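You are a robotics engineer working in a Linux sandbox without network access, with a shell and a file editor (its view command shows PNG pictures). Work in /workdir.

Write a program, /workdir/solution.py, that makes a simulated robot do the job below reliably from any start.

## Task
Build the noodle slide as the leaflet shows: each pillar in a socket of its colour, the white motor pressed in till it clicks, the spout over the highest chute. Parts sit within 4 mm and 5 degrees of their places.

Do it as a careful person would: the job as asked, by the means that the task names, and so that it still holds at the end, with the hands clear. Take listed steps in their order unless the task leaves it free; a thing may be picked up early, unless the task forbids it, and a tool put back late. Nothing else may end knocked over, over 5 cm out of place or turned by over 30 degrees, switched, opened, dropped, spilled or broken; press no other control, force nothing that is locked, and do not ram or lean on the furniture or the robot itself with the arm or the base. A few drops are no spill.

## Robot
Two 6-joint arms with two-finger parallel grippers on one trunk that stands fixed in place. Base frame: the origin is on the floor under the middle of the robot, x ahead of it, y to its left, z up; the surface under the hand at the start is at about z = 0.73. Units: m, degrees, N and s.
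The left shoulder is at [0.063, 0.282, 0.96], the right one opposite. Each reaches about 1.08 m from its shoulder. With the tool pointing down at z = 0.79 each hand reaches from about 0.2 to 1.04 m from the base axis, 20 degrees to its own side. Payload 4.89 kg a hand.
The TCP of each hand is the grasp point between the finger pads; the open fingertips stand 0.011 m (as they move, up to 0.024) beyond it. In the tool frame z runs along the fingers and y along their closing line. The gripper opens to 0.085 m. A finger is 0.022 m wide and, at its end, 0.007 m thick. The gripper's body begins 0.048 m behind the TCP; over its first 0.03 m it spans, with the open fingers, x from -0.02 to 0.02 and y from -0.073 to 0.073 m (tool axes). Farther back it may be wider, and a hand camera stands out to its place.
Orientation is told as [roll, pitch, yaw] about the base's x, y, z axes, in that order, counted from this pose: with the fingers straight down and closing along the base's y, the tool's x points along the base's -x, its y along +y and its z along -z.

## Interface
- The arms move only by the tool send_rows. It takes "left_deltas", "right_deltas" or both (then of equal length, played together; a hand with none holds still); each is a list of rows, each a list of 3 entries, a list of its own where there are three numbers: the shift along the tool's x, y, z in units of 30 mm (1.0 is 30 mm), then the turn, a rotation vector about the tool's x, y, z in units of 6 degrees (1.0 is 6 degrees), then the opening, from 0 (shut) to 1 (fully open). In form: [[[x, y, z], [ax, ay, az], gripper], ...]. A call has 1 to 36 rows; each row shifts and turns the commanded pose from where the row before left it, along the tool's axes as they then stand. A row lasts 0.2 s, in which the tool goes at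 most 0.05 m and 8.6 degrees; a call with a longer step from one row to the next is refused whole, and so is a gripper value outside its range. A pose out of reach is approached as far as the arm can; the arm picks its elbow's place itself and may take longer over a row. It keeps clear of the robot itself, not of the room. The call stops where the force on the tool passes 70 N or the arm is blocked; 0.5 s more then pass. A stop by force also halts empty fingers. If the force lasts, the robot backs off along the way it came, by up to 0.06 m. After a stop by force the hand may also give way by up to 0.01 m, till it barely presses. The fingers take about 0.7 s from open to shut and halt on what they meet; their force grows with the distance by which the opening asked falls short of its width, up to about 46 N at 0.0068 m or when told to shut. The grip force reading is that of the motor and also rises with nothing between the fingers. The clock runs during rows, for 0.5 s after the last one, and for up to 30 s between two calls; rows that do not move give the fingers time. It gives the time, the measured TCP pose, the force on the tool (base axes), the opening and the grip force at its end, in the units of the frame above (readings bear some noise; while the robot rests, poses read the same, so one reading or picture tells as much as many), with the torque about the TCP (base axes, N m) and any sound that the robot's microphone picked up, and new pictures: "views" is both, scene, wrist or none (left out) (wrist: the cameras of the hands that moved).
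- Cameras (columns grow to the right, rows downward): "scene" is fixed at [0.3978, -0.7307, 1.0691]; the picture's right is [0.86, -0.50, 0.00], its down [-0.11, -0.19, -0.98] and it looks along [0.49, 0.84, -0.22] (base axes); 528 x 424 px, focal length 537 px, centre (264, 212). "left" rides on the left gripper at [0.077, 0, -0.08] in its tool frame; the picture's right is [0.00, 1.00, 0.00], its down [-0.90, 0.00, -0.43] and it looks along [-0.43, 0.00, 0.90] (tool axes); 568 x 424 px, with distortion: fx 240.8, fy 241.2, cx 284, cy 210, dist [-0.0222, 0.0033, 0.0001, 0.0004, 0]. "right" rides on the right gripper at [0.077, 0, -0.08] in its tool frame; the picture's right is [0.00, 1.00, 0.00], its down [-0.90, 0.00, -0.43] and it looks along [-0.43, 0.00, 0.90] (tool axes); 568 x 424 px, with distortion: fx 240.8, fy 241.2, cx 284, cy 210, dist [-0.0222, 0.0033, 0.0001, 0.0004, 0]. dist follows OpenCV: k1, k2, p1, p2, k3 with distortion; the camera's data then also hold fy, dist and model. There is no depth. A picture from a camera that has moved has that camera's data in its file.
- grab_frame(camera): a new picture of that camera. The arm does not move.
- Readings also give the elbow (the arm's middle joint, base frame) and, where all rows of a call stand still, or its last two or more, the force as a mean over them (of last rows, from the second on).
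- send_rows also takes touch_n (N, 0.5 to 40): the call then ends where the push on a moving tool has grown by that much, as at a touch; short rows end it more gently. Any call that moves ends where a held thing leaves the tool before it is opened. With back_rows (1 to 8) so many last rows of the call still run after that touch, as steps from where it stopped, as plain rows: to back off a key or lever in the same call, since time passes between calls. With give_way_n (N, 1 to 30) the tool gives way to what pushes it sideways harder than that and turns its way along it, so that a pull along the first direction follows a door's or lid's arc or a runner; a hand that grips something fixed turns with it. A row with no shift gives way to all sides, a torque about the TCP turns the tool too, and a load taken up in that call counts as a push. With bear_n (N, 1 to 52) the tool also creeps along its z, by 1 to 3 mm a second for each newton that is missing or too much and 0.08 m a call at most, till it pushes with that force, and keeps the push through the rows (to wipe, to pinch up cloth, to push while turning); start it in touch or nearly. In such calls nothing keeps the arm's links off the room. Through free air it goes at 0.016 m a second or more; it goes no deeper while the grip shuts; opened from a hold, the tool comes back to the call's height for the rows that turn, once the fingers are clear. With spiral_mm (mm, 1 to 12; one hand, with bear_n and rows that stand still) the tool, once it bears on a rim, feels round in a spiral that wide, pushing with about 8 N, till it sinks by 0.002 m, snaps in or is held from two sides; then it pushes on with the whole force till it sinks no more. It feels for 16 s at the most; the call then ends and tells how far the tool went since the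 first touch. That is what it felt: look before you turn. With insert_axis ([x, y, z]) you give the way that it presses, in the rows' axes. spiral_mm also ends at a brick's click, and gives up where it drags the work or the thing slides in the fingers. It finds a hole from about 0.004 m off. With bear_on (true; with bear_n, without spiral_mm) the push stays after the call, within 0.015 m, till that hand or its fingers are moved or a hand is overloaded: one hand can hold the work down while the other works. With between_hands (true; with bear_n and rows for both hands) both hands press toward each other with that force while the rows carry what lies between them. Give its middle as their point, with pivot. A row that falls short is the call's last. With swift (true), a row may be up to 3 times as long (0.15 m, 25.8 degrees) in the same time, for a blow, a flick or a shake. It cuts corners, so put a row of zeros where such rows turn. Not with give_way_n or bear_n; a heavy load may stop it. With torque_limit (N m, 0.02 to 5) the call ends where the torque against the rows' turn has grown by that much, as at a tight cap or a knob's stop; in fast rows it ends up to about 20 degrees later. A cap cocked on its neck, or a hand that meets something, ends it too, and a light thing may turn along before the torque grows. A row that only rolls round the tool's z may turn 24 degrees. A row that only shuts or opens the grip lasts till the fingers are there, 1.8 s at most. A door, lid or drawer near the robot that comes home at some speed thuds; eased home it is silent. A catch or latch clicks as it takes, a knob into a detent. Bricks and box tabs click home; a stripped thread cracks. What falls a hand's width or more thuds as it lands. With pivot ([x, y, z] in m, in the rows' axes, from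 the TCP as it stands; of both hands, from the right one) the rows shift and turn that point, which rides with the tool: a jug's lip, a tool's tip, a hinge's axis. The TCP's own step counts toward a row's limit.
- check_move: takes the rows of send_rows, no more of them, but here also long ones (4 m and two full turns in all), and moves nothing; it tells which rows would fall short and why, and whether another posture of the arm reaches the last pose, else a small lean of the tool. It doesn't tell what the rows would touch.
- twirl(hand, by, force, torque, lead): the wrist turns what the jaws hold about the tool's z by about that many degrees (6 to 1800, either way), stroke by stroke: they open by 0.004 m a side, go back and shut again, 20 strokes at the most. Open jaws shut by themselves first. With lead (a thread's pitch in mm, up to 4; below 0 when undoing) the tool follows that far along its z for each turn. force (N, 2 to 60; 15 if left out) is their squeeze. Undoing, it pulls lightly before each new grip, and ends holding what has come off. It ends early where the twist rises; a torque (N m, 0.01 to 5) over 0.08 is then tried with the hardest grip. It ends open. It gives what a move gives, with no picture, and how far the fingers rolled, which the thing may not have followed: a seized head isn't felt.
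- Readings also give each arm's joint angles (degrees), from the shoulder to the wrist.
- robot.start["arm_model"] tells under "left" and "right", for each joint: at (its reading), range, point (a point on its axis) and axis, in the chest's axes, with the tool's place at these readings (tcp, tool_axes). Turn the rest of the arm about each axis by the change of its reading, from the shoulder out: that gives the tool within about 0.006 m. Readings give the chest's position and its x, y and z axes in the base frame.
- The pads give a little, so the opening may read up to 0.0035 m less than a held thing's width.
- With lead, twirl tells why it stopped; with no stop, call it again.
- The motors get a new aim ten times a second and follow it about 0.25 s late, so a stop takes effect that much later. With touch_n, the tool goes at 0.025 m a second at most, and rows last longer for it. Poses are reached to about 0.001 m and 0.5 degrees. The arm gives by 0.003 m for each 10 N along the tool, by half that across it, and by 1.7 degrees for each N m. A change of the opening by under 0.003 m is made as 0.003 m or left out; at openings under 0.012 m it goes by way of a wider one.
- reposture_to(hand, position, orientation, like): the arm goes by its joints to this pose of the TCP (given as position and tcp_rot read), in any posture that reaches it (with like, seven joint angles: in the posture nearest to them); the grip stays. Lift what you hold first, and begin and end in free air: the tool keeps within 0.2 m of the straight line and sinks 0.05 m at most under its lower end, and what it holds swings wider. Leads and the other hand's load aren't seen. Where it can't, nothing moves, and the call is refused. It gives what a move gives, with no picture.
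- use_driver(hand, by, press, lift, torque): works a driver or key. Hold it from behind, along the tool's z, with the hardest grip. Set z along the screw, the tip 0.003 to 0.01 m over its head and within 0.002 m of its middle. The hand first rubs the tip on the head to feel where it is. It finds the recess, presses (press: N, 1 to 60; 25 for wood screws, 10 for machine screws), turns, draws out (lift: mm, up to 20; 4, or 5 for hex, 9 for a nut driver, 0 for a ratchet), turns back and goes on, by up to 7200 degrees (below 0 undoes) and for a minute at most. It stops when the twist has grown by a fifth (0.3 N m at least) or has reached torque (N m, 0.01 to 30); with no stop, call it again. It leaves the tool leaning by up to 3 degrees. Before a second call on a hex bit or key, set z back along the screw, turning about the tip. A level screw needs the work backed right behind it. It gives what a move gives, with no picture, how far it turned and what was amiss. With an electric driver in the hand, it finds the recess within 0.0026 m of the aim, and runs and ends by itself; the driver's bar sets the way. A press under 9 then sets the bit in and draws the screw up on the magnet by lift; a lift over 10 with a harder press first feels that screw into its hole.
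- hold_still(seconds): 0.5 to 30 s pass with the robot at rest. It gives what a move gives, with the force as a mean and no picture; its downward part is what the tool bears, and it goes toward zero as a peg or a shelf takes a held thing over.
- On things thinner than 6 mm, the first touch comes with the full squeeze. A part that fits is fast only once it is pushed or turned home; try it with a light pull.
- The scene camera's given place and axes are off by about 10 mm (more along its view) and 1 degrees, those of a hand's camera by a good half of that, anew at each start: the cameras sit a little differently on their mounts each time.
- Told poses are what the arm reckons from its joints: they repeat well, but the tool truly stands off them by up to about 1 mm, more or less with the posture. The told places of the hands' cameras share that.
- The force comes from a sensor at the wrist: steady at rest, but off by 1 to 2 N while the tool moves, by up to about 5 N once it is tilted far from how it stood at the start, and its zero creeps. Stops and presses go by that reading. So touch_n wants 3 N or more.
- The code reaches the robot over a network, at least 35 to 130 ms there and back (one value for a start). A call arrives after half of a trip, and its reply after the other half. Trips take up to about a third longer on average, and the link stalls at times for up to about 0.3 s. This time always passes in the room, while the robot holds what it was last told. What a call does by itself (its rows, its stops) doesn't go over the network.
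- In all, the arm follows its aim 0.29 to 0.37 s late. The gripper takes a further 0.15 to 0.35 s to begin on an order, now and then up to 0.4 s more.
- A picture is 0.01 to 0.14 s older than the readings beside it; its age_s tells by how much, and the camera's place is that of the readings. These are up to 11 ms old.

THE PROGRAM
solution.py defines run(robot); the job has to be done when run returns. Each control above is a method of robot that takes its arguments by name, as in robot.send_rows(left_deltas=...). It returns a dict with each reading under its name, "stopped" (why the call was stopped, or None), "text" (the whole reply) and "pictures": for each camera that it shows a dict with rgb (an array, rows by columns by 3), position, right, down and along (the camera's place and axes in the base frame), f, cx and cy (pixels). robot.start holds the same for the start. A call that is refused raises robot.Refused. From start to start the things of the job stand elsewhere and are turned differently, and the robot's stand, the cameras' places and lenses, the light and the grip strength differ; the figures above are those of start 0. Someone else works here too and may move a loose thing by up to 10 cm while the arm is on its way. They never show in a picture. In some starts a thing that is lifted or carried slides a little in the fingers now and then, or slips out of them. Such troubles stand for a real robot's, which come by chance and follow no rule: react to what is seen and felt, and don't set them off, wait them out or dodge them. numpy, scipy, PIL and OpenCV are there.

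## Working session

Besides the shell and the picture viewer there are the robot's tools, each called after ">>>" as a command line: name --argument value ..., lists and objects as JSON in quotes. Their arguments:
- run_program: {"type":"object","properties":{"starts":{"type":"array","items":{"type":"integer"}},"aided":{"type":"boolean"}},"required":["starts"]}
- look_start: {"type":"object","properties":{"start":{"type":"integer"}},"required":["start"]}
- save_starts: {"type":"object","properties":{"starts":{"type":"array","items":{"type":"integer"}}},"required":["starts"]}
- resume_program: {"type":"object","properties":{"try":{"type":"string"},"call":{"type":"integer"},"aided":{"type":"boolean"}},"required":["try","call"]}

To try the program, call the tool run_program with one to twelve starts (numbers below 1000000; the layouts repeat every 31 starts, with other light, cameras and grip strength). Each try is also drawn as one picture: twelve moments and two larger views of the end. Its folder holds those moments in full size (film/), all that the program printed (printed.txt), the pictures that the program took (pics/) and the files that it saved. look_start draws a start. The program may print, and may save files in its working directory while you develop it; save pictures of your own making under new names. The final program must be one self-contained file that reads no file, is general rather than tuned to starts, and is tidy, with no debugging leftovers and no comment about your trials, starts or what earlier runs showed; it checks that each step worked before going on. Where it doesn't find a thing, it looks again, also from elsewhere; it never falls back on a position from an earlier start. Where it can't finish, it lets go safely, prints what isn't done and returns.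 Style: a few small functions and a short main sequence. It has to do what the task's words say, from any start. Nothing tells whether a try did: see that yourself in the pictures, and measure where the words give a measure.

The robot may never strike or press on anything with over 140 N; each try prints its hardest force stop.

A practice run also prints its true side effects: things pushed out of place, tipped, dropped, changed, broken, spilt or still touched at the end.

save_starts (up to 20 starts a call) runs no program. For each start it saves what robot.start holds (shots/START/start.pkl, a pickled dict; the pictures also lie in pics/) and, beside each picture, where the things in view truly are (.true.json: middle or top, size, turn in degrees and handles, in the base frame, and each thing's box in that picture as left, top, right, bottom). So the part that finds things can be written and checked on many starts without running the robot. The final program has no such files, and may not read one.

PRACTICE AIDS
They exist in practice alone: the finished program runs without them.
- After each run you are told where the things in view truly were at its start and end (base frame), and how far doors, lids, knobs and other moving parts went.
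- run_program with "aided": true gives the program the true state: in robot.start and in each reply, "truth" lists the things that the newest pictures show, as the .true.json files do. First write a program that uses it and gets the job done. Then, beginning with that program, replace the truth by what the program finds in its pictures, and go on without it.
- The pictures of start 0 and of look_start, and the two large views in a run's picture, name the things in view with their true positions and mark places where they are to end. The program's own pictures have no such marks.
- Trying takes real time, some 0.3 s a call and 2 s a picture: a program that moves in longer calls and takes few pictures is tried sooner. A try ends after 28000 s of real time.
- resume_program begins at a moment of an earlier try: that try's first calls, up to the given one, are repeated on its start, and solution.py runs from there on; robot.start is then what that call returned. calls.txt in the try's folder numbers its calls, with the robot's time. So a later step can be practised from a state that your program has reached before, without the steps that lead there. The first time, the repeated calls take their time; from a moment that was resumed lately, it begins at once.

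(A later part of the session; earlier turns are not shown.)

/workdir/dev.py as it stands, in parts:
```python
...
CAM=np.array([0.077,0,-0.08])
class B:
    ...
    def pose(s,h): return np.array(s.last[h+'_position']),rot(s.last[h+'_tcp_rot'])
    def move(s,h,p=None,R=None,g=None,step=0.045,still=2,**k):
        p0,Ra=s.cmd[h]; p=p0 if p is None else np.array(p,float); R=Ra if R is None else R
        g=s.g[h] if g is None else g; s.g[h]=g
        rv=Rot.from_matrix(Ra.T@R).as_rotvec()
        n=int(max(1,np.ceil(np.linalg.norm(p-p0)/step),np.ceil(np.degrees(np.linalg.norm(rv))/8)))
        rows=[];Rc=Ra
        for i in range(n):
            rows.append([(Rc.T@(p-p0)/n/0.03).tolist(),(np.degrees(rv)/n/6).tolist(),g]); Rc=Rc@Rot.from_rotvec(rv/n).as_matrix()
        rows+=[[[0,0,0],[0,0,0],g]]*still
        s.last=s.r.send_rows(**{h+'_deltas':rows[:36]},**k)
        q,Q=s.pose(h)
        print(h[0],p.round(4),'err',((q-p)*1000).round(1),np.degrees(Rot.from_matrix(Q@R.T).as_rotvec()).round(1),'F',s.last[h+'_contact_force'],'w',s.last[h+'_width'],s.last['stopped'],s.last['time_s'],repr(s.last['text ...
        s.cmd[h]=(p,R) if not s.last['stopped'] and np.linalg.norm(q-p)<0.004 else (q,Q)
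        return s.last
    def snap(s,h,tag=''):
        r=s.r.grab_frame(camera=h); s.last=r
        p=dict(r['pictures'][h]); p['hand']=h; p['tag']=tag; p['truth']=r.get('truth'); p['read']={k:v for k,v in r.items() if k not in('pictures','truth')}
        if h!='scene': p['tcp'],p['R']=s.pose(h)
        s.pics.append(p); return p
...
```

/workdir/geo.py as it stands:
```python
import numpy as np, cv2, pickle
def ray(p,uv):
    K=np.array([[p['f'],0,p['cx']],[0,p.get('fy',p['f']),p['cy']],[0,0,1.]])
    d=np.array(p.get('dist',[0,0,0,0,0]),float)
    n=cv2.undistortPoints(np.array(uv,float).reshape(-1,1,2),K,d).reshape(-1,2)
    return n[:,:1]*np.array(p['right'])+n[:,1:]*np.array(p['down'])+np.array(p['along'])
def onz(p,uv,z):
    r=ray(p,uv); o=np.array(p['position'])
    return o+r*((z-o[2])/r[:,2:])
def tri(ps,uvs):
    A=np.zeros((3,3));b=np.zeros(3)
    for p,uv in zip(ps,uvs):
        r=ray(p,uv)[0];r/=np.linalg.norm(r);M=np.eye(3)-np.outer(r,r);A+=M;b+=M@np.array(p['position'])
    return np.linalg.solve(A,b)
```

```bash
cd /workdir; python3 - <<'E'
s=open('dev.py').read()
s=s.replace("r=s.r.grab_frame(camera=h); s.last=r","r=s.r.grab_frame(camera=h)").replace("for k,v in r.items() if k not in","for k,v in s.last.items() if k not in")
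s=s.replace("""        q,Q=s.pose(h)
""","""        q,Q=s.pose(h)
        if not s.last['stopped'] and np.linalg.norm(q-p)>0.001 and not k:
            print('  lag',((q-p)*1000).round(1),repr(s.last['text'].split('time_s')[0])); s.last=s.r.hold_still(seconds=1); q,Q=s.pose(h)
""")
open('dev.py','w').write(s)
E
```

```text
(no output)
```

>>> run_program --starts '[0]' --aided true

```text
start 0: the program ran to its end; ended at 107 s after 65 calls; force stops 0; side effects: none; picture: runs/006_start0/film.png
truly, at the start (base frame, m): noodle slide tub middle [0.783, 0.184, 0.748], turned 6.0 degrees; blue-banded pillar middle [0.874, -0.065, 0.83], turned -90.0 degrees; blue-banded pillar middle [0.874, -0.245, 0.83], turned -90.0 degrees; bamboo chute middle [0.72, 0.461, 0.768], turned -91.0 degrees; white-banded pillar middle [0.798, -0.065, 0.807], turned -90.0 degrees; white-banded pillar middle [0.874, -0.185, 0.807], turned -90.0 degrees; bamboo chute middle [0.79, 0.46, 0.768], turned -91.0 degrees; yellow-banded pillar middle [0.722, -0.125, 0.783], turned -90.0 degrees; yellow-banded pillar middle [0.722, -0.245, 0.783], turned -90.0 degrees; bamboo chute middle [0.86, 0.459, 0.768], turned -91.0 degrees; red-banded pillar middle [0.99, -0.203, 0.755], turned 65.0 degrees; red-banded pillar middle [0.98, -0.268, 0.755], turned 67.0 degrees; bamboo chute middle [0.93, 0.459, 0.768], turned -91.0 degrees; riser pipe middle [0.798, -0.125, 0.798], turned -90.0 degrees; riser pipe middle [0.798, -0.245, 0.798], turned -90.0 degrees; noodle basket middle [0.638, 0.556, 0.75], turned 35.0 degrees
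truly, at the end (base frame, m): noodle slide tub middle [0.783, 0.184, 0.748], turned 6.0 degrees; blue-banded pillar middle [0.874, -0.065, 0.83], turned -90.0 degrees; blue-banded pillar middle [0.874, -0.245, 0.83], turned -90.0 degrees; bamboo chute middle [0.72, 0.461, 0.768], turned -91.0 degrees; white-banded pillar middle [0.798, -0.065, 0.807], turned -90.0 degrees; white-banded pillar middle [0.874, -0.185, 0.807], turned -90.0 degrees; bamboo chute middle [0.79, 0.46, 0.768], turned -91.0 degrees; yellow-banded pillar middle [0.722, -0.125, 0.783], turned -90.0 degrees; yellow-banded pillar middle [0.722, -0.245, 0.783], turned -90.0 degrees; bamboo chute middle [0.86, 0.459, 0.768], turned -91.0 degrees; red-banded pillar middle [0.99, -0.203, 0.755], turned 65.0 degrees; red-banded pillar middle [0.98, -0.268, 0.755], turned 67.0 degrees; bamboo chute middle [0.93, 0.459, 0.768], turned -91.0 degrees; riser pipe middle [0.798, -0.125, 0.798], turned -90.0 degrees; riser pipe middle [0.798, -0.245, 0.798], turned -90.0 degrees; noodle basket middle [0.638, 0.556, 0.75], turned 35.0 degrees
, 0.1] w 0.0852 None 36.4 ''
  lag [-0.3 -0.8  1. ] ''
l [0.5972 0.48   0.8259] err [ 0.  -0.4  1. ] [-0.1  0.1  0.2] F [0.7, 0.5, 0.5] w 0.0852 None 40.8 ''
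  lag [-1.6 -1.   0.4] ''
l [0.6525 0.46   0.832 ] err [-1.6 -1.   0.4] [ 0.  -0.1  0.3] F [0.0, 1.4, 0.1] w 0.0852 None 44.1 ''
  lag [-0.6 -0.8  0.6] ''
l [0.7819 0.46   0.8707] err [-0.6 -0.6  0.7] [-0.1 -0.2  0.3] F [-0.2, 0.3, 0.3] w 0.0852 None 48.3 ''
l [0.8252 0.46   0.8647] err [-0.4 -0.3  0.6] [-0.   0.2  0.3] F [-0.8, -1.2, 0.9] w 0.0852 None 50.4 ''
  lag [-0.8 -0.5  0.9] ''
l [0.7813 0.3509 0.8578] err [-0.8 -0.5  0.9] [ 0.1 -0.1 -0. ] F [-0.5, 1.2, -0.1] w 0.0852 None 55.8 ''
  lag [-0.2 -1.2  1.4] ''
l [0.6  0.45 1.05] err [-0.1 -1.2  1.2] [-0.1 -0.   0.1] F [0.4, -0.6, -0.2] w 0.0852 None 60.9 ''
r [ 0.58 -0.08  0.95] err [-0.2  0.6 -0.5] [0.  0.  0.1] F [-0.3, -0.7, 0.3] w 0.0852 None 63.7 ''
r [ 0.6352 -0.08    0.8097] err [ 0.2  0.6 -0.6] [0.1 0.  0.2] F [-0.7, 0.5, -0.9] w 0.0852 None 65.7 ''
r [ 0.58 -0.08  0.95] err [-0.3  0.2 -0.4] [0.  0.  0.1] F [0.0, -0.5, -0.1] w 0.0852 None 67.8 ''
r [ 0.5791 -0.08    0.8156] err [ 0.5 -0.3 -0.3] [-0.2  0.1  0.1] F [0.3, -1.2, 0.9] w 0.0852 None 69.6 ''
r [ 0.58 -0.08  0.95] err [ 0.   0.5 -0.5] [ 0.  -0.1  0.1] F [-0.3, -0.6, 0.2] w 0.0852 None 71.6 ''
r [ 0.5964 -0.1005  0.8156] err [-0.1  0.7 -0.2] [-0.  -0.1  0.3] F [-1.0, -0.5, 1.4] w 0.0852 None 75.0 ''
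r [ 0.58 -0.08  0.95] err [ 0.1 -0.1  0. ] [-0.  -0.1 -0.2] F [0.0, -0.4, -0.1] w 0.0852 None 78.5 ''
r [ 0.5939 -0.0455  0.8297] err [ 0.5 -0.3 -0.6] [-0.1 -0.1 -0.2] F [0.8, -0.3, -0.3] w 0.0852 None 81.9 ''
r [ 0.58 -0.08  1.05] err [-0.1  0.4 -0.3] [0.  0.1 0. ] F [0.0, -0.4, -0.4] w 0.0852 None 85.4 ''
r [0.695  0.01   0.8869] err [ 0.1  0.2 -0.5] [ 0.  -0.1  0. ] F [-0.2, -0.5, 0.3] w 0.0852 None 87.6 ''
r [ 0.737  -0.15    1.0185] err [ 0.4  0.  -0. ] [ 0.  -0.1  0. ] F [0.1, -0.2, -0.2] w 0.0852 None 90.0 ''
  lag [-32.7  -0.4  -2.7] ''
r [ 0.8353 -0.15    1.0247] err [-33.   -0.4  -2.7] [ 0.2 -8.4  0. ] F [-0.5, 0.1, -0.6] w 0.0852 None 93.6 ''
r [ 0.6566 -0.15    0.9358] err [ 0.   0.1 -0.1] [-0.2  0.2  0.1] F [1.1, -1.5, 0.8] w 0.0852 None 96.7 ''
r [ 0.58 -0.08  1.05] err [-0.5  0.5 -0.2] [-0.3 -0.1  0.2] F [0.2, -0.4, 0.0] w 0.0852 None 99.0 ''
  lag [ 0.7 -1.2  0.2] ''
l [0.6  0.2  0.95] err [ 0.6 -1.3  0.1] [-0.1 -0.   0.1] F [-0.1, -0.1, 0.3] w 0.0852 None 103.1 ''
r [0.6    0.0479 1.0929] err [ 0.  -0.1 -0.3] [ 0.  -0.2 -0.2] F [-1.7, -0.9, 1.4] w 0.0852 None 106.9 ''
```

```bash
cd /workdir; head -30 runs/006_start0/printed.txt | cut -c1-170; python3 -c "
import pickle,cv2,numpy as np
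P=pickle.load(open('runs/006_start0/p.pkl','rb'))
print([(i,p['tag'],len(p['truth'] or [])) for i,p in enumerate(P)])
print({t['name'] for p in P for t in p['truth'] or []})
print(P[0]['truth'][0])
ims=[cv2.cvtColor(p['rgb'],cv2.COLOR_RGB2BGR) for p in P]
def M(idx,n,w=3): cv2.imwrite(n,np.vstack([np.hstack([ims[i] for i in idx[r:r+w]]) for r in range(0,len(idx),w)]))
M([0,1,2,7,8,9,10,11,13],'v/a.png'); M([14,15,16,17,18,19,20,21,22],'v/b.png')
"
```

```text
['noodle slide tub', 'blue-banded pillar', 'blue-banded pillar', 'bamboo chute', 'white-banded pillar', 'white-banded pillar', 'bamboo chute', 'yellow-banded pillar', 'ye
r [ 0.55 -0.4   1.1 ] err [-0.3  0.4 -0.1] [0. 0. 0.] F [-0.2, -0.1, 0.2] w 0.0852 None 2.1 ''
  lag [-7.7  3.8  3.2] ''
l [0.8183 0.184  0.9347] err [-8.   4.2  3.6] [-0.1 -0.9 -0.1] F [-0.3, -0.5, 1.6] w 0.0852 None 6.2 ''
l [0.7496 0.184  0.8951] err [ 0.4 -0.1  0.3] [ 0.2 -0.1 -0.1] F [-0.1, -0.2, 0.4] w 0.0852 None 8.5 ''
l [0.7716 0.1526 0.8951] err [ 0.5 -0.5  0.5] [ 0.3 -0.1  0.1] F [-0.1, -0.1, 0.2] w 0.0852 None 11.6 ''
l [0.8067 0.1603 0.8951] err [ 0.2 -0.3  0.5] [0.1 0.  0.3] F [0.4, -0.8, -0.4] w 0.0852 None 14.7 ''
l [0.795  0.2171 0.8547] err [ 0.9 -0.2  0. ] [-0.1  0.  -0.1] F [-0.2, -1.5, 0.4] w 0.0852 None 17.9 ''
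l [0.795  0.2171 0.8547] err [ 0.1 -0.4  0.5] [ 0.  -0.1  0.2] F [0.5, -0.6, 0.3] w 0.0852 None 21.2 ''
l [0.7716 0.2154 0.8951] err [ 0.3 -0.5  0.4] [-0.2 -0.2 -0.1] F [0.3, -0.1, 0.2] w 0.0852 None 24.2 ''
l [0.8067 0.2077 0.8951] err [ 0.  -0.3  0.7] [-0.1  0.4  0.2] F [-1.0, 0.2, -0.3] w 0.0852 None 27.3 ''
l [0.8012 0.184  0.8393] err [-0.2 -0.3  0.4] [ 0.1  0.  -0. ] F [-0.5, -0.2, 0.9] w 0.0852 None 32.1 ''
  lag [-0.6 -0.9  0.5] ''
l [0.6652 0.42   0.8247] err [-0.5 -1.1  0.5] [-0.1 -0.   0.1] F [0.6, -1.3, 0.1] w 0.0852 None 36.4 ''
  lag [-0.3 -0.8  1. ] ''
l [0.5972 0.48   0.8259] err [ 0.  -0.4  1. ] [-0.1  0.1  0.2] F [0.7, 0.5, 0.5] w 0.0852 None 40.8 ''
  lag [-1.6 -1.   0.4] ''
l [0.6525 0.46   0.832 ] err [-1.6 -1.   0.4] [ 0.  -0.1  0.3] F [0.0, 1.4, 0.1] w 0.0852 None 44.1 ''
  lag [-0.6 -0.8  0.6] ''
l [0.7819 0.46   0.8707] err [-0.6 -0.6  0.7] [-0.1 -0.2  0.3] F [-0.2, 0.3, 0.3] w 0.0852 None 48.3 ''
l [0.8252 0.46   0.8647] err [-0.4 -0.3  0.6] [-0.   0.2  0.3] F [-0.8, -1.2, 0.9] w 0.0852 None 50.4 ''
  lag [-0.8 -0.5  0.9] ''
l [0.7813 0.3509 0.8578] err [-0.8 -0.5  0.9] [ 0.1 -0.1 -0. ] F [-0.5, 1.2, -0.1] w 0.0852 None 55.8 ''
  lag [-0.2 -1.2  1.4] ''
l [0.6  0.45 1.05] err [-0.1 -1.2  1.2] [-0.1 -0.   0.1] F [0.4, -0.6, -0.2] w 0.0852 None 60.9 ''
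r [ 0.58 -0.08  0.95] err [-0.2  0.6 -0.5] [0.  0.  0.1] F [-0.3, -0.7, 0.3] w 0.0852 None 63.7 ''
r [ 0.6352 -0.08    0.8097] err [ 0.2  0.6 -0.6] [0.1 0.  0.2] F [-0.7, 0.5, -0.9] w 0.0852 None 65.7 ''
r [ 0.58 -0.08  0.95] err [-0.3  0.2 -0.4] [0.  0.  0.1] F [0.0, -0.5, -0.1] w 0.0852 None 67.8 ''
r [ 0.5791 -0.08    0.8156] err [ 0.5 -0.3 -0.3] [-0.2  0.1  0.1] F [0.3, -1.2, 0.9] w 0.0852 None 69.6 ''
r [ 0.58 -0.08  0.95] err [ 0.   0.5 -0.5] [ 0.  -0.1  0.1] F [-0.3, -0.6, 0.2] w 0.0852 None 71.6 ''
[(0, 'tub', 16), (1, 'tub', 16), (2, 'tub', 16), (3, 'tub', 16), (4, 'tub', 16), (5, 'tub', 16), (6, 'tub', 16), (7, 'tub', 16), (8, 'motor', 16), (9, 'motor', 16), (10, 'chute', 16), (11, 'chute', 16), (12, 'chute', 16), (13, 'chute', 16), (14, 'spout', 16), (15, 'spout', 16), (16, 'spout', 16), (17, 'spout', 16), (18, 'dish', 16), (19, 'rack', 16), (20, 'rack', 16), (21, 'rack', 16), (22, 'grip', 16)]
{'bamboo chute', 'riser pipe', 'white-banded pillar', 'blue-banded pillar', 'red-banded pillar', 'yellow-banded pillar', 'noodle basket', 'noodle slide tub'}
{'name': 'noodle slide tub', 'centre': [0.783, 0.184, 0.748], 'size': [0.316, 0.276, 0.036], 'yaw': 6.0, 'tilt': 0, 'foot_top_z': [0.73, 0.766]}
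```

View /workdir/v/a.png

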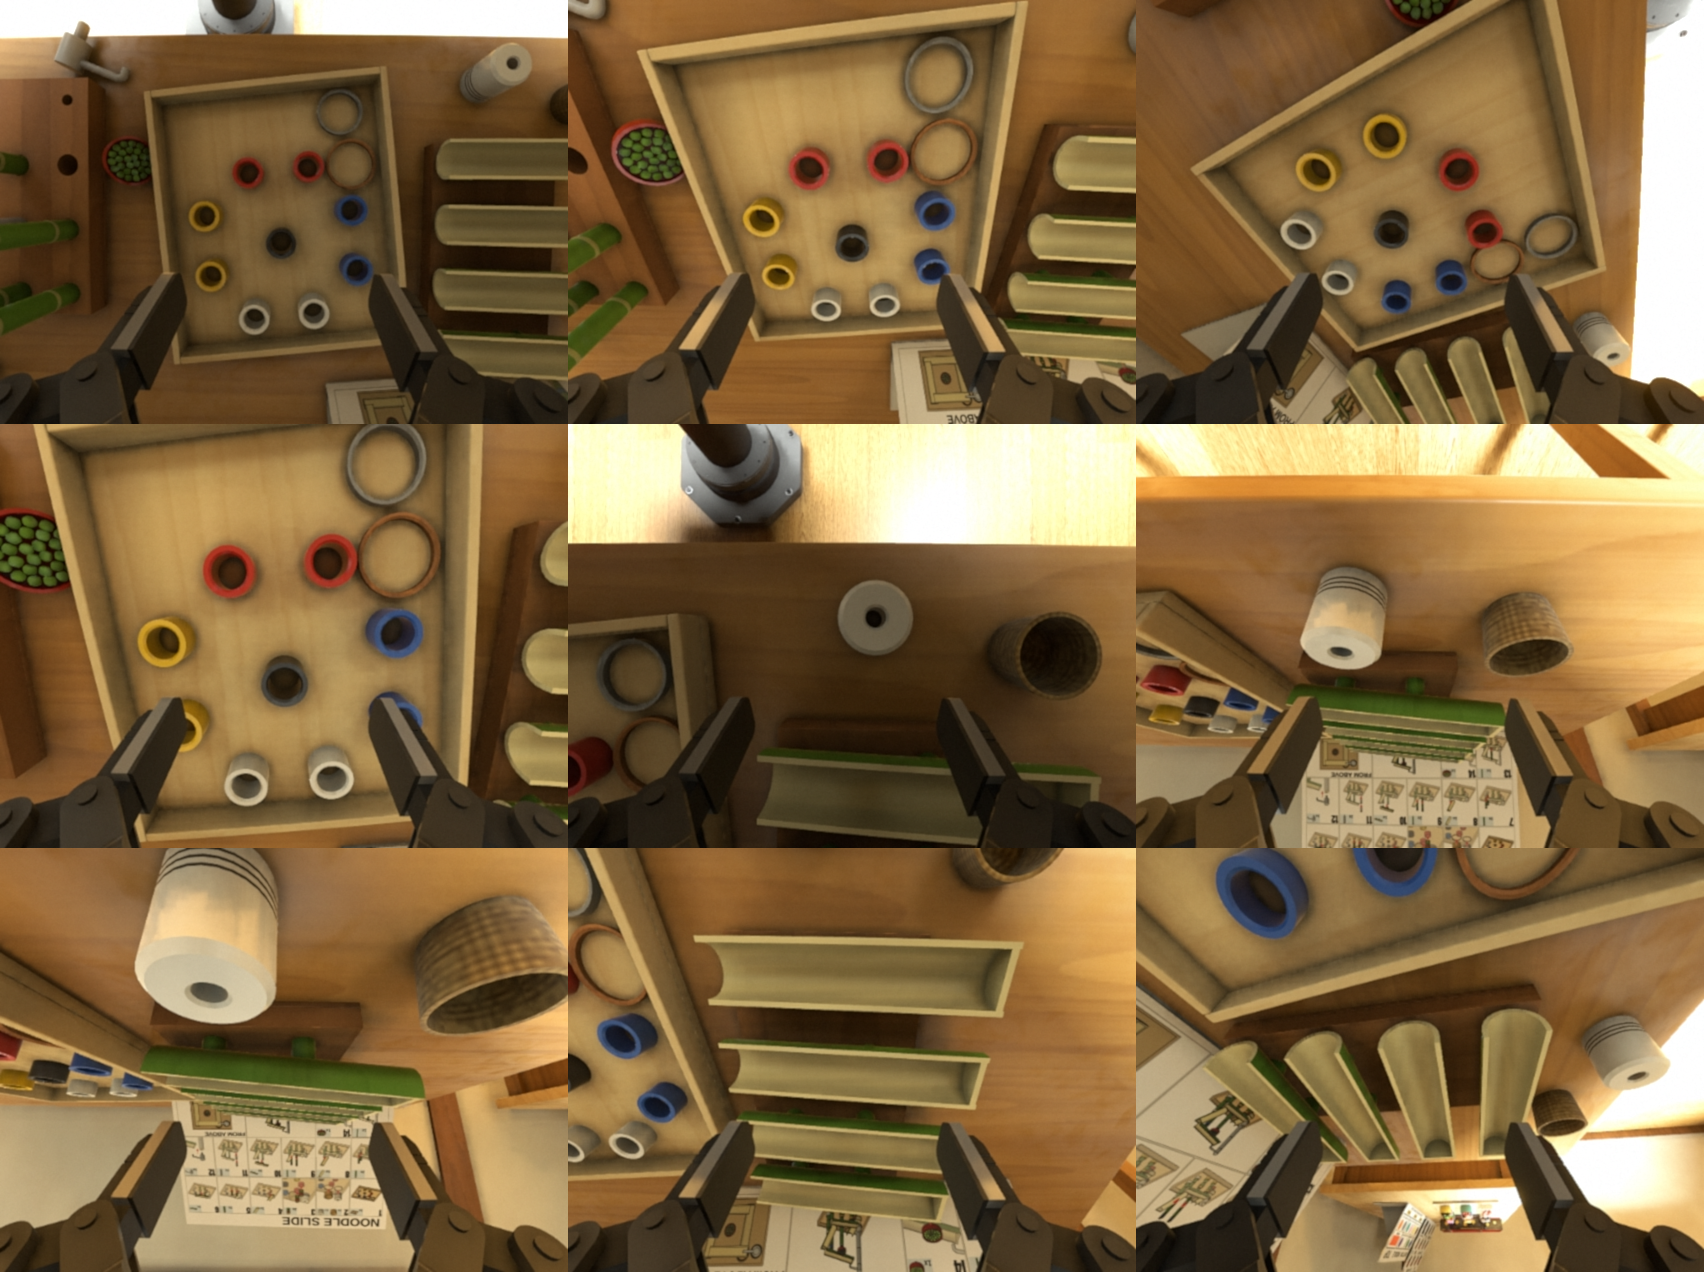

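View /workdir/v/b.png

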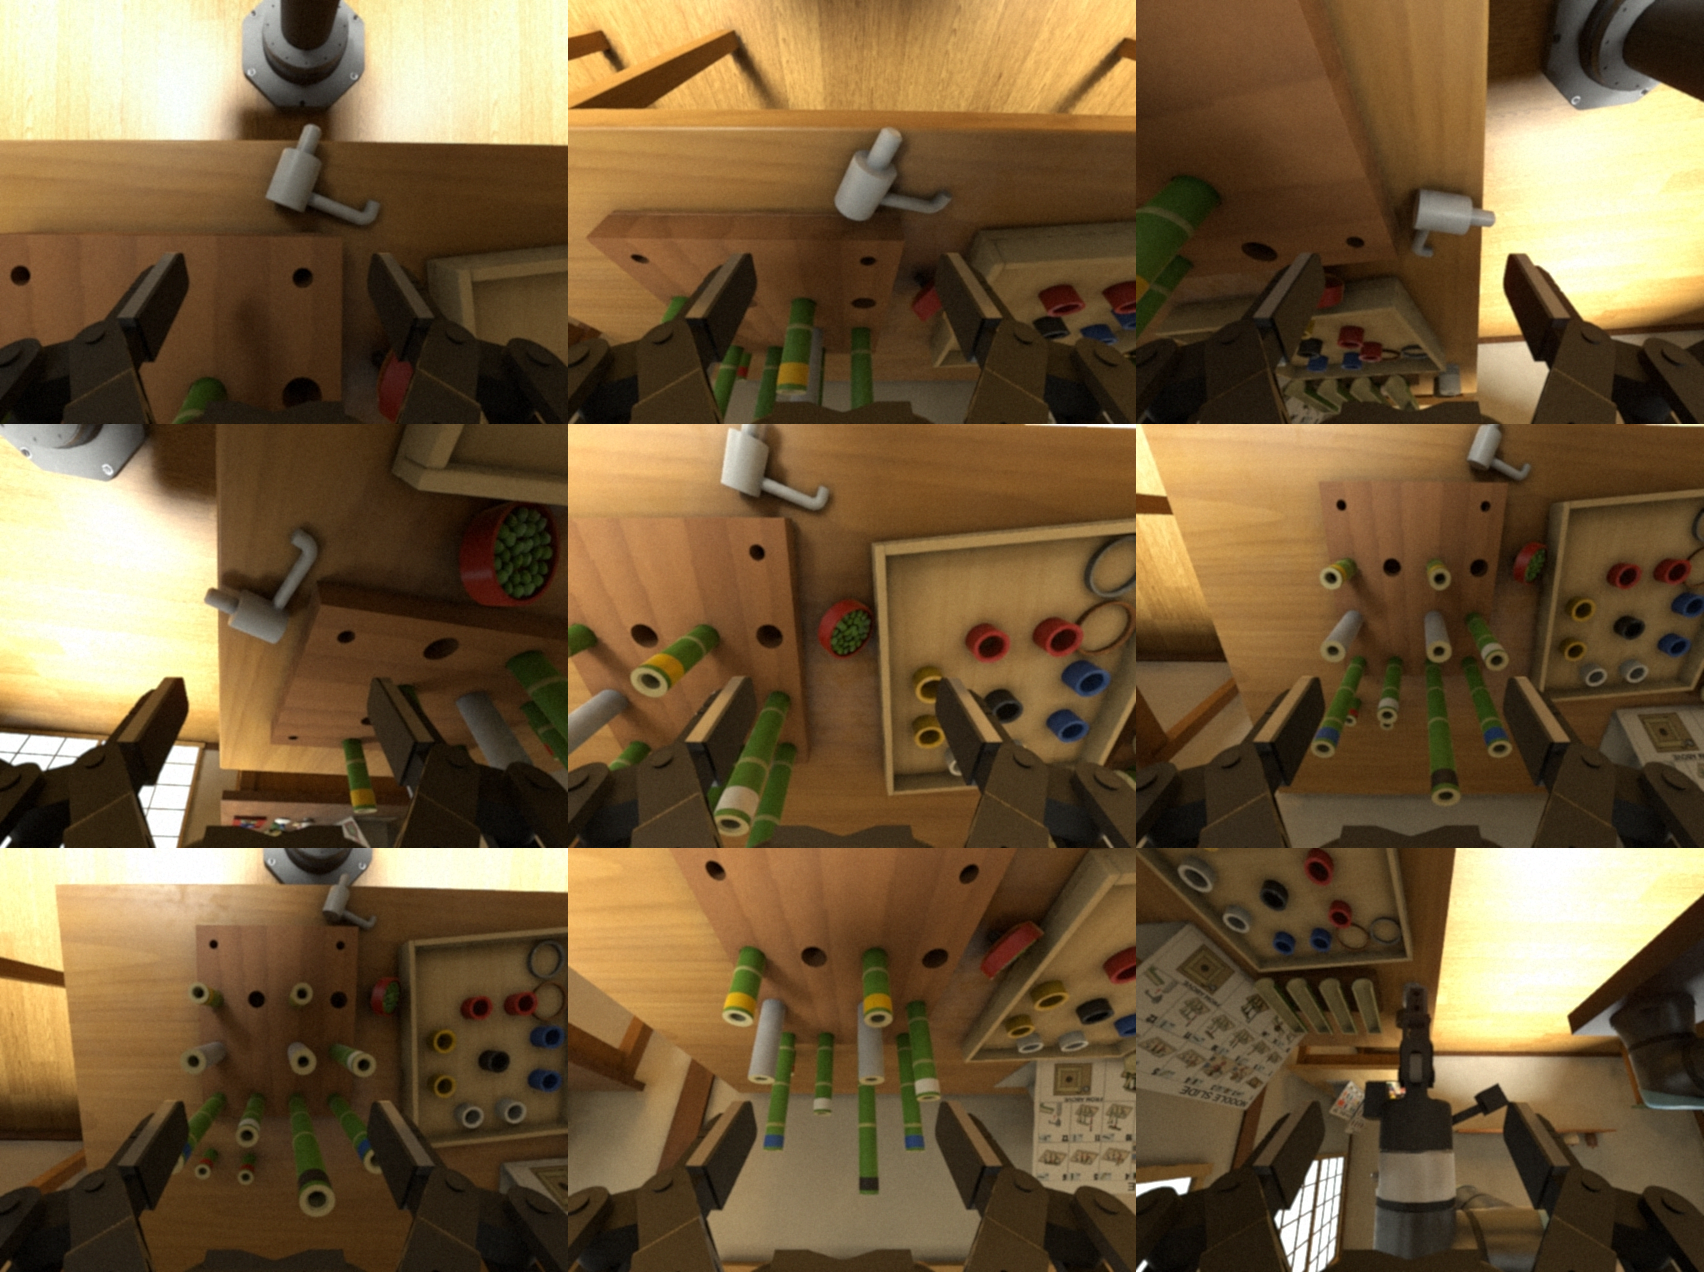

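```bash
cd /workdir; cat > t1.py <<'E'
from geo import *
import json
from dev import *
np.set_printoptions(precision=4,suppress=True,linewidth=160)
P=pickle.load(open('runs/006_start0/p.pkl','rb'))
for p in P[:23:3]:
    print(p['hand'],p['R'].T@(p['position']-p['tcp']),p['R'].T@p['along'],p['R'].T@p['right'])
c,s=np.cos(np.radians(6)),np.sin(np.radians(6))
W=lambda q:(q[:,:2]-[0.783,0.184])@np.array([[c,-s],[s,c]])
print(W(onz(P[0],[[248,172],[309,165],[204,215],[210,275],[254,318],[313,311],[356,269],[351,210],[281,242]],0.754)))
print(W(onz(P[0],[[340,112],[350,164]],0.744)))
print(W(onz(P[0],[[145,91],[386,67],[174,362]],0.766)))
for st in range(31):
    th={}
    for cam in ['scene','left','right']:
        for t in json.load(open(f'shots/{st}/pics/000_{cam}.true.json'))['things']: th[(t['name'],tuple(t['centre']))]=t
    S=pickle.load(open(f'shots/{st}/start.pkl','rb'))
    g=lambda n:[t for t in th.values() if n in t['name']]
    r=np.mean([t['centre'] for t in g('blue')],0); a=np.radians(g('blue')[0]['yaw']+90); Rm=np.array([[np.cos(a),-np.sin(a)],[np.sin(a),np.cos(a)]])
    print(st,'rack',r,round(np.degrees(a)),[tuple(((np.array(t['centre'])-r)[:2]@Rm*1000).round().astype(int).tolist()) for n in('white','yel','riser') for t in g(n)][::2],'ch',[(t['centre'][0],t['centre'][1],round(t['centre'][2]*1000-730),int(t['yaw'])) for t in g('chute')][::1 if st in (9,13,19,29) else 3],S['chest position'][2],S['pictures']['left']['f'])
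E
python3 t1.py
```

```text
left [ 0.0776 -0.0005 -0.0807] [-0.4297 -0.0012  0.903 ] [0.0003 1.     0.0015]
left [ 0.077   0.0006 -0.0809] [-0.4309  0.001   0.9024] [-0.0003  1.     -0.0012]
left [ 0.0767  0.0001 -0.081 ] [-0.4314 -0.      0.9022] [0.0006 1.     0.0005]
left [ 0.0767 -0.0006 -0.0806] [-0.4299 -0.0005  0.9029] [0.0014 1.     0.0011]
left [ 0.0776 -0.0003 -0.0805] [-0.4296 -0.0008  0.903 ] [-0.0006  1.      0.0006]
right [ 0.0778  0.0004 -0.0793] [-0.4299 -0.0016  0.9029] [-0.      1.      0.0018]
right [ 0.0774  0.0003 -0.0792] [-0.4295 -0.0012  0.903 ] [0.0004 1.     0.0015]
right [ 0.0779  0.0004 -0.0795] [-0.4301 -0.0001  0.9027] [0.0011 1.     0.0007]
[[-0.055  -0.0347]
 [-0.0556  0.0392]
 [-0.0092 -0.0932]
 [ 0.064  -0.0941]
 [ 0.1218 -0.0465]
 [ 0.1206  0.0259]
 [ 0.075   0.0829]
 [ 0.0034  0.0839]
 [ 0.0329 -0.004 ]]
[[-0.1186  0.0856]
 [-0.0532  0.0912]]
[[-0.1595 -0.1426]
 [-0.157   0.1381]
 [ 0.1596 -0.1445]]
0 rack [ 0.874 -0.155  0.83 ] 0 [(-76, 90), (-152, 30), (-76, 30)] ch [(0.72, 0.461, 38, -91), (0.93, 0.459, 38, -91)] 0.96 240.8
1 rack [ 0.86  -0.343  0.83 ] 3 [(-76, 90), (-153, 30), (-77, 30)] ch [(0.595, 0.269, 38, -90), (0.805, 0.269, 38, -90)] 0.96 240.8
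2 rack [ 0.898 -0.144  0.83 ] -1 [(-76, 91), (-152, 31), (-76, 31)] ch [(0.63, 0.482, 38, -81), (0.837, 0.516, 38, -81)] 0.9599 240.8
3 rack [ 0.824 -0.355  0.83 ] 0 [(-76, 90), (-152, 30), (-76, 30)] ch [(0.678, 0.297, 38, -88), (0.888, 0.303, 38, -88)] 0.9599 240.8
4 rack [ 0.96  -0.201  0.83 ] -2 [(-76, 89), (-152, 29), (-76, 29)] ch [(0.77, 0.435, 38, -90), (0.98, 0.436, 38, -90)] 0.96 240.8
5 rack [ 0.8665 -0.246   0.83  ] 1 [(-76, 90), (-152, 31), (-76, 30)] ch [(0.723, 0.348, 38, -93), (0.933, 0.337, 38, -93)] 0.9602 240.8
6 rack [ 0.769  -0.2845  0.83  ] 6 [(-76, 91), (-152, 31), (-75, 31)] ch [(0.609, 0.344, 38, -78), (0.814, 0.388, 38, -78)] 0.96 240.8
7 rack [ 0.878 -0.345  0.83 ] 0 [(-76, 90), (-152, 29), (-76, 30)] ch [(0.653, 0.26, 38, -95), (0.862, 0.241, 38, -95)] 0.9601 240.8
8 rack [ 0.8655 -0.3095  0.83  ] 4 [(-76, 90), (-152, 29), (-76, 30)] ch [(0.711, 0.336, 38, -89), (0.921, 0.34, 38, -89)] 0.96 240.8
9 rack [ 0.813  -0.2145  0.83  ] 2 [(-76, 90), (-152, 31), (-76, 30)] ch [(0.646, 0.442, 38, -85), (0.716, 0.449, 38, -85), (0.786, 0.455, 38, -85), (0.782, 0.278, 31, -10)] 0.9599 240.8
10 rack [ 0.8275 -0.31    0.83  ] 0 [(-75, 91), (-151, 31), (-75, 31)] ch [(0.669, 0.313, 38, -88), (0.879, 0.32, 38, -88)] 0.9601 240.8
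11 rack [ 0.837 -0.233  0.83 ] 3 [(-76, 90), (-152, 30), (-76, 30)] ch [(0.667, 0.372, 38, -77), (0.872, 0.419, 38, -77)] 0.9599 240.8
12 rack [ 0.924 -0.205  0.83 ] 0 [(-76, 90), (-152, 30), (-76, 30)] ch [(0.758, 0.452, 38, -95), (0.967, 0.433, 38, -95)] 0.9596 240.8
13 rack [ 0.874 -0.305  0.83 ] 0 [(-76, 90), (-152, 30), (-76, 30)] ch [(0.756, 0.507, 31, 156), (0.773, 0.28, 38, -90), (0.843, 0.28, 38, -90), (0.913, 0.279, 38, -90)] 0.9601 240.8
14 rack [ 0.8925 -0.244   0.83  ] 2 [(-75, 90), (-152, 29), (-76, 30)] ch [(0.71, 0.385, 38, -76), (0.914, 0.434, 38, -76)] 0.96 240.8
15 rack [ 0.774 -0.205  0.83 ] 0 [(-76, 90), (-152, 30), (-76, 30)] ch [(0.611, 0.438, 38, -85), (0.821, 0.456, 38, -85)] 0.9599 240.8
16 rack [ 0.924 -0.255  0.83 ] 0 [(-76, 90), (-152, 30), (-76, 30)] ch [(0.746, 0.373, 38, -73), (0.946, 0.436, 38, -73)] 0.9601 240.8
17 rack [ 0.774 -0.255  0.83 ] 0 [(-76, 90), (-152, 30), (-76, 30)] ch [(0.582, 0.399, 38, -85), (0.791, 0.418, 38, -85)] 0.9599 240.8
18 rack [ 0.8005 -0.209   0.83  ] -12 [(-76, 90), (-152, 31), (-76, 31)] ch [(0.622, 0.464, 38, -93), (0.831, 0.452, 38, -93)] 0.96 240.8
19 rack [ 0.82  -0.243  0.83 ] -2 [(-76, 89), (-152, 30), (-76, 29)] ch [(0.652, 0.492, 32, -95), (0.701, 0.359, 38, -89), (0.771, 0.36, 38, -89), (0.879, 0.277, 31, 90)] 0.96 240.8
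20 rack [ 0.874 -0.305  0.83 ] 0 [(-76, 90), (-152, 30), (-76, 30)] ch [(0.726, 0.325, 38, -90), (0.936, 0.323, 38, -90)] 0.9599 240.8
21 rack [ 0.824 -0.305  0.83 ] 0 [(-76, 90), (-152, 30), (-76, 30)] ch [(0.66, 0.316, 38, -91), (0.87, 0.312, 38, -91)] 0.9601 240.8
22 rack [ 0.7315 -0.17    0.83  ] 2 [(-75, 91), (-152, 31), (-76, 31)] ch [(0.59, 0.43, 38, -83), (0.798, 0.457, 38, -83)] 0.96 240.8
23 rack [ 0.924 -0.155  0.83 ] 0 [(-76, 90), (-152, 30), (-76, 30)] ch [(0.745, 0.469, 38, -90), (0.955, 0.469, 38, -90)] 0.9599 240.8
24 rack [ 0.774 -0.305  0.83 ] 0 [(-76, 90), (-152, 30), (-76, 30)] ch [(0.586, 0.372, 38, -97), (0.795, 0.346, 38, -97)] 0.9599 240.8
25 rack [ 0.824 -0.305  0.83 ] 0 [(-76, 90), (-152, 30), (-76, 30)] ch [(0.658, 0.373, 38, -102), (0.863, 0.33, 38, -102)] 0.9602 240.8
26 rack [ 0.874 -0.355  0.83 ] 0 [(-76, 90), (-152, 30), (-76, 30)] ch [(0.705, 0.255, 38, -93), (0.915, 0.245, 38, -93)] 0.9598 240.8
27 rack [ 0.8955 -0.136   0.83  ] 1 [(-76, 90), (-152, 30), (-76, 30)] ch [(0.698, 0.491, 38, -90), (0.908, 0.493, 38, -90)] 0.96 240.8
28 rack [ 0.933 -0.14   0.83 ] 3 [(-75, 90), (-152, 30), (-76, 30)] ch [(0.773, 0.473, 38, -91), (0.983, 0.468, 38, -91)] 0.9598 240.8
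29 rack [ 0.851 -0.291  0.83 ] 0 [(-76, 90), (-152, 30), (-76, 30)] ch [(0.583, 0.079, 31, 96), (0.8, 0.346, 38, -90), (0.87, 0.346, 38, -90), (0.94, 0.346, 38, -90)] 0.96 240.8
30 rack [ 0.924 -0.355  0.83 ] 0 [(-76, 90), (-152, 30), (-76, 30)] ch [(0.748, 0.294, 38, -94), (0.958, 0.28, 38, -94)] 0.9598 240.8
```

```bash
cd /workdir; cat > t1.py <<'E'
from geo import *
from dev import *
np.set_printoptions(precision=2,suppress=True,linewidth=160)
P=pickle.load(open('runs/006_start0/p.pkl','rb'))
a=np.arctan2(0.43,0.903)
C=np.array([[0,1,0],[-np.cos(a),0,-np.sin(a)],[-np.sin(a),0,np.cos(a)]]).T
am=pickle.load(open('shots/0/start.pkl','rb'))['arm_model']
def fk(h,q):
    m=am[h];T=np.eye(4)
    for i in range(7):
        if i==2: continue
        R=Rot.from_rotvec(np.array(m['axis'][i])*np.radians(q[i]-m['at'][i])).as_matrix();A=np.eye(4);A[:3,:3]=R;A[:3,3]=m['point'][i]-R@m['point'][i];T=T@A
    return T[:3,:3]@m['tcp']+T[:3,3]+[0,0,.96]
for p in P:
    Rc=np.array([p['right'],p['down'],p['along']]).T
    print(p['hand'],1000*(p['position']-p['tcp']-p['R']@CAM),1000*(p['position']-p['tcp']-Rc@C.T@CAM),np.degrees(Rot.from_matrix(Rc@C.T@p['R'].T).as_rotvec()),1000*(fk(p['hand'],p['read'][p['hand']+'_joint angles'])-p['tcp']),p['read']['chest position'],p['age_s'])
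E
python3 t1.py
```

```text
left [-0.29 -0.5   0.91] [-0.32 -0.6   0.9 ] [-0.07  0.02  0.05] [-0.25 -0.44 -0.11] [-0.0, -0.0001, 0.96] 0.037
left [-0.16 -0.35  0.96] [-0.19 -0.42  0.94] [-0.08  0.02  0.03] [ 0.07  0.42 -0.07] [-0.0, -0.0001, 0.96] 0.047
left [ 0.01 -0.36  1.03] [-0.   -0.43  0.97] [-0.04  0.03 -0.02] [-0.2   0.18 -0.35] [-0.0, -0.0001, 0.96] 0.025
left [-0.44 -0.43  0.86] [-0.55 -0.44  0.94] [-0.01  0.09 -0.02] [-0.02  0.19  0.7 ] [-0.0, -0.0001, 0.96] 0.04
left [ 0.28 -0.25  0.98] [ 0.18 -0.34  0.94] [-0.05  0.04  0.05] [0.4  0.36 0.22] [-0.0, -0.0001, 0.96] 0.029
left [-0.   -0.26  0.8 ] [-0.07 -0.4   0.91] [-0.11  0.06  0.03] [-0.04  0.65 -0.44] [-0.0, -0.0001, 0.96] 0.026
left [-0.16 -0.24  1.03] [-0.23 -0.35  1.15] [-0.05  0.08  0.04] [0.27 0.69 0.12] [-0.0, -0.0001, 0.96] 0.037
left [ 0.02 -0.36  0.53] [ 0.04 -0.45  0.55] [-0.06 -0.01  0.02] [ 0.27 -0.09  0.13] [-0.0, -0.0001, 0.96] 0.052
left [ 0.06 -0.38  0.94] [-0.02 -0.39  0.92] [-0.02  0.04  0.03] [ 0.3  -0.6   0.38] [-0.0, -0.0001, 0.96] 0.052
left [-0.04 -0.57  0.7 ] [-0.04 -0.56  0.7 ] [-0.1   0.    0.04] [-0.23 -0.09  0.06] [-0.0, -0.0001, 0.96] 0.053
left [ 0.3  -0.12  0.9 ] [0.29 0.01 0.83] [-0.06  0.04  0.07] [ 0.3   0.43 -0.1 ] [-0.0, -0.0001, 0.96] 0.051
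left [-0.12 -0.24  0.7 ] [-0.21 -0.36  0.62] [-0.09  0.06 -0.  ] [ 0.04 -0.23  0.22] [-0.0, -0.0001, 0.96] 0.031
left [-0.31 -0.32  0.72] [-0.35 -0.41  0.71] [-0.05  0.02 -0.02] [0.15 0.25 0.22] [-0.0, -0.0001, 0.96] 0.055
left [-0.22 -0.28  1.21] [-0.21 -0.28  1.21] [-0.    0.02 -0.02] [-0.13  0.33 -0.48] [-0.0, -0.0001, 0.96] 0.024
right [-0.54  0.06 -1.16] [-0.46 -0.03 -1.13] [-0.05 -0.04 -0.01] [-0.73  0.17 -0.41] [-0.0, -0.0001, 0.96] 0.036
right [-0.5   0.37 -0.88] [-0.5   0.23 -0.88] [-0.1   0.   -0.03] [-0.78  0.43 -0.78] [-0.0, -0.0001, 0.96] 0.039
right [-0.53  0.54 -0.91] [-0.57  0.49 -1.03] [-0.07 -0.    0.03] [-0.21  0.21 -0.53] [-0.0, -0.0001, 0.96] 0.044
right [-0.75  0.4  -0.63] [-0.72  0.38 -0.58] [-0.04  0.05  0.04] [-0.   -0.37  0.4 ] [-0.0, -0.0001, 0.96] 0.032
right [-0.36  0.3  -0.84] [-0.4   0.21 -0.87] [-0.09  0.03  0.02] [ 0.49 -0.04  0.38] [0.0001, -0.0001, 0.96] 0.051
right [-0.16  0.3  -1.04] [-0.2   0.16 -1.08] [-0.1   0.03  0.01] [ 0.32 -0.03  0.95] [-0.0, -0.0001, 0.96] 0.028
right [-0.43  0.57 -1.  ] [-0.45  0.5  -1.02] [-0.03  0.01 -0.01] [-0.06  0.15 -0.61] [-0.0, -0.0001, 0.96] 0.047
right [-0.34  0.41 -0.94] [-0.35  0.44 -0.91] [-0.08 -0.01  0.03] [ 0.41 -0.23  0.51] [-0.0, -0.0001, 0.96] 0.032
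right [-0.78  0.19 -0.99] [-0.85  0.19 -1.12] [-0.07  0.08  0.04] [-0.14 -0.11 -0.33] [-0.0, -0.0001, 0.96] 0.039
```

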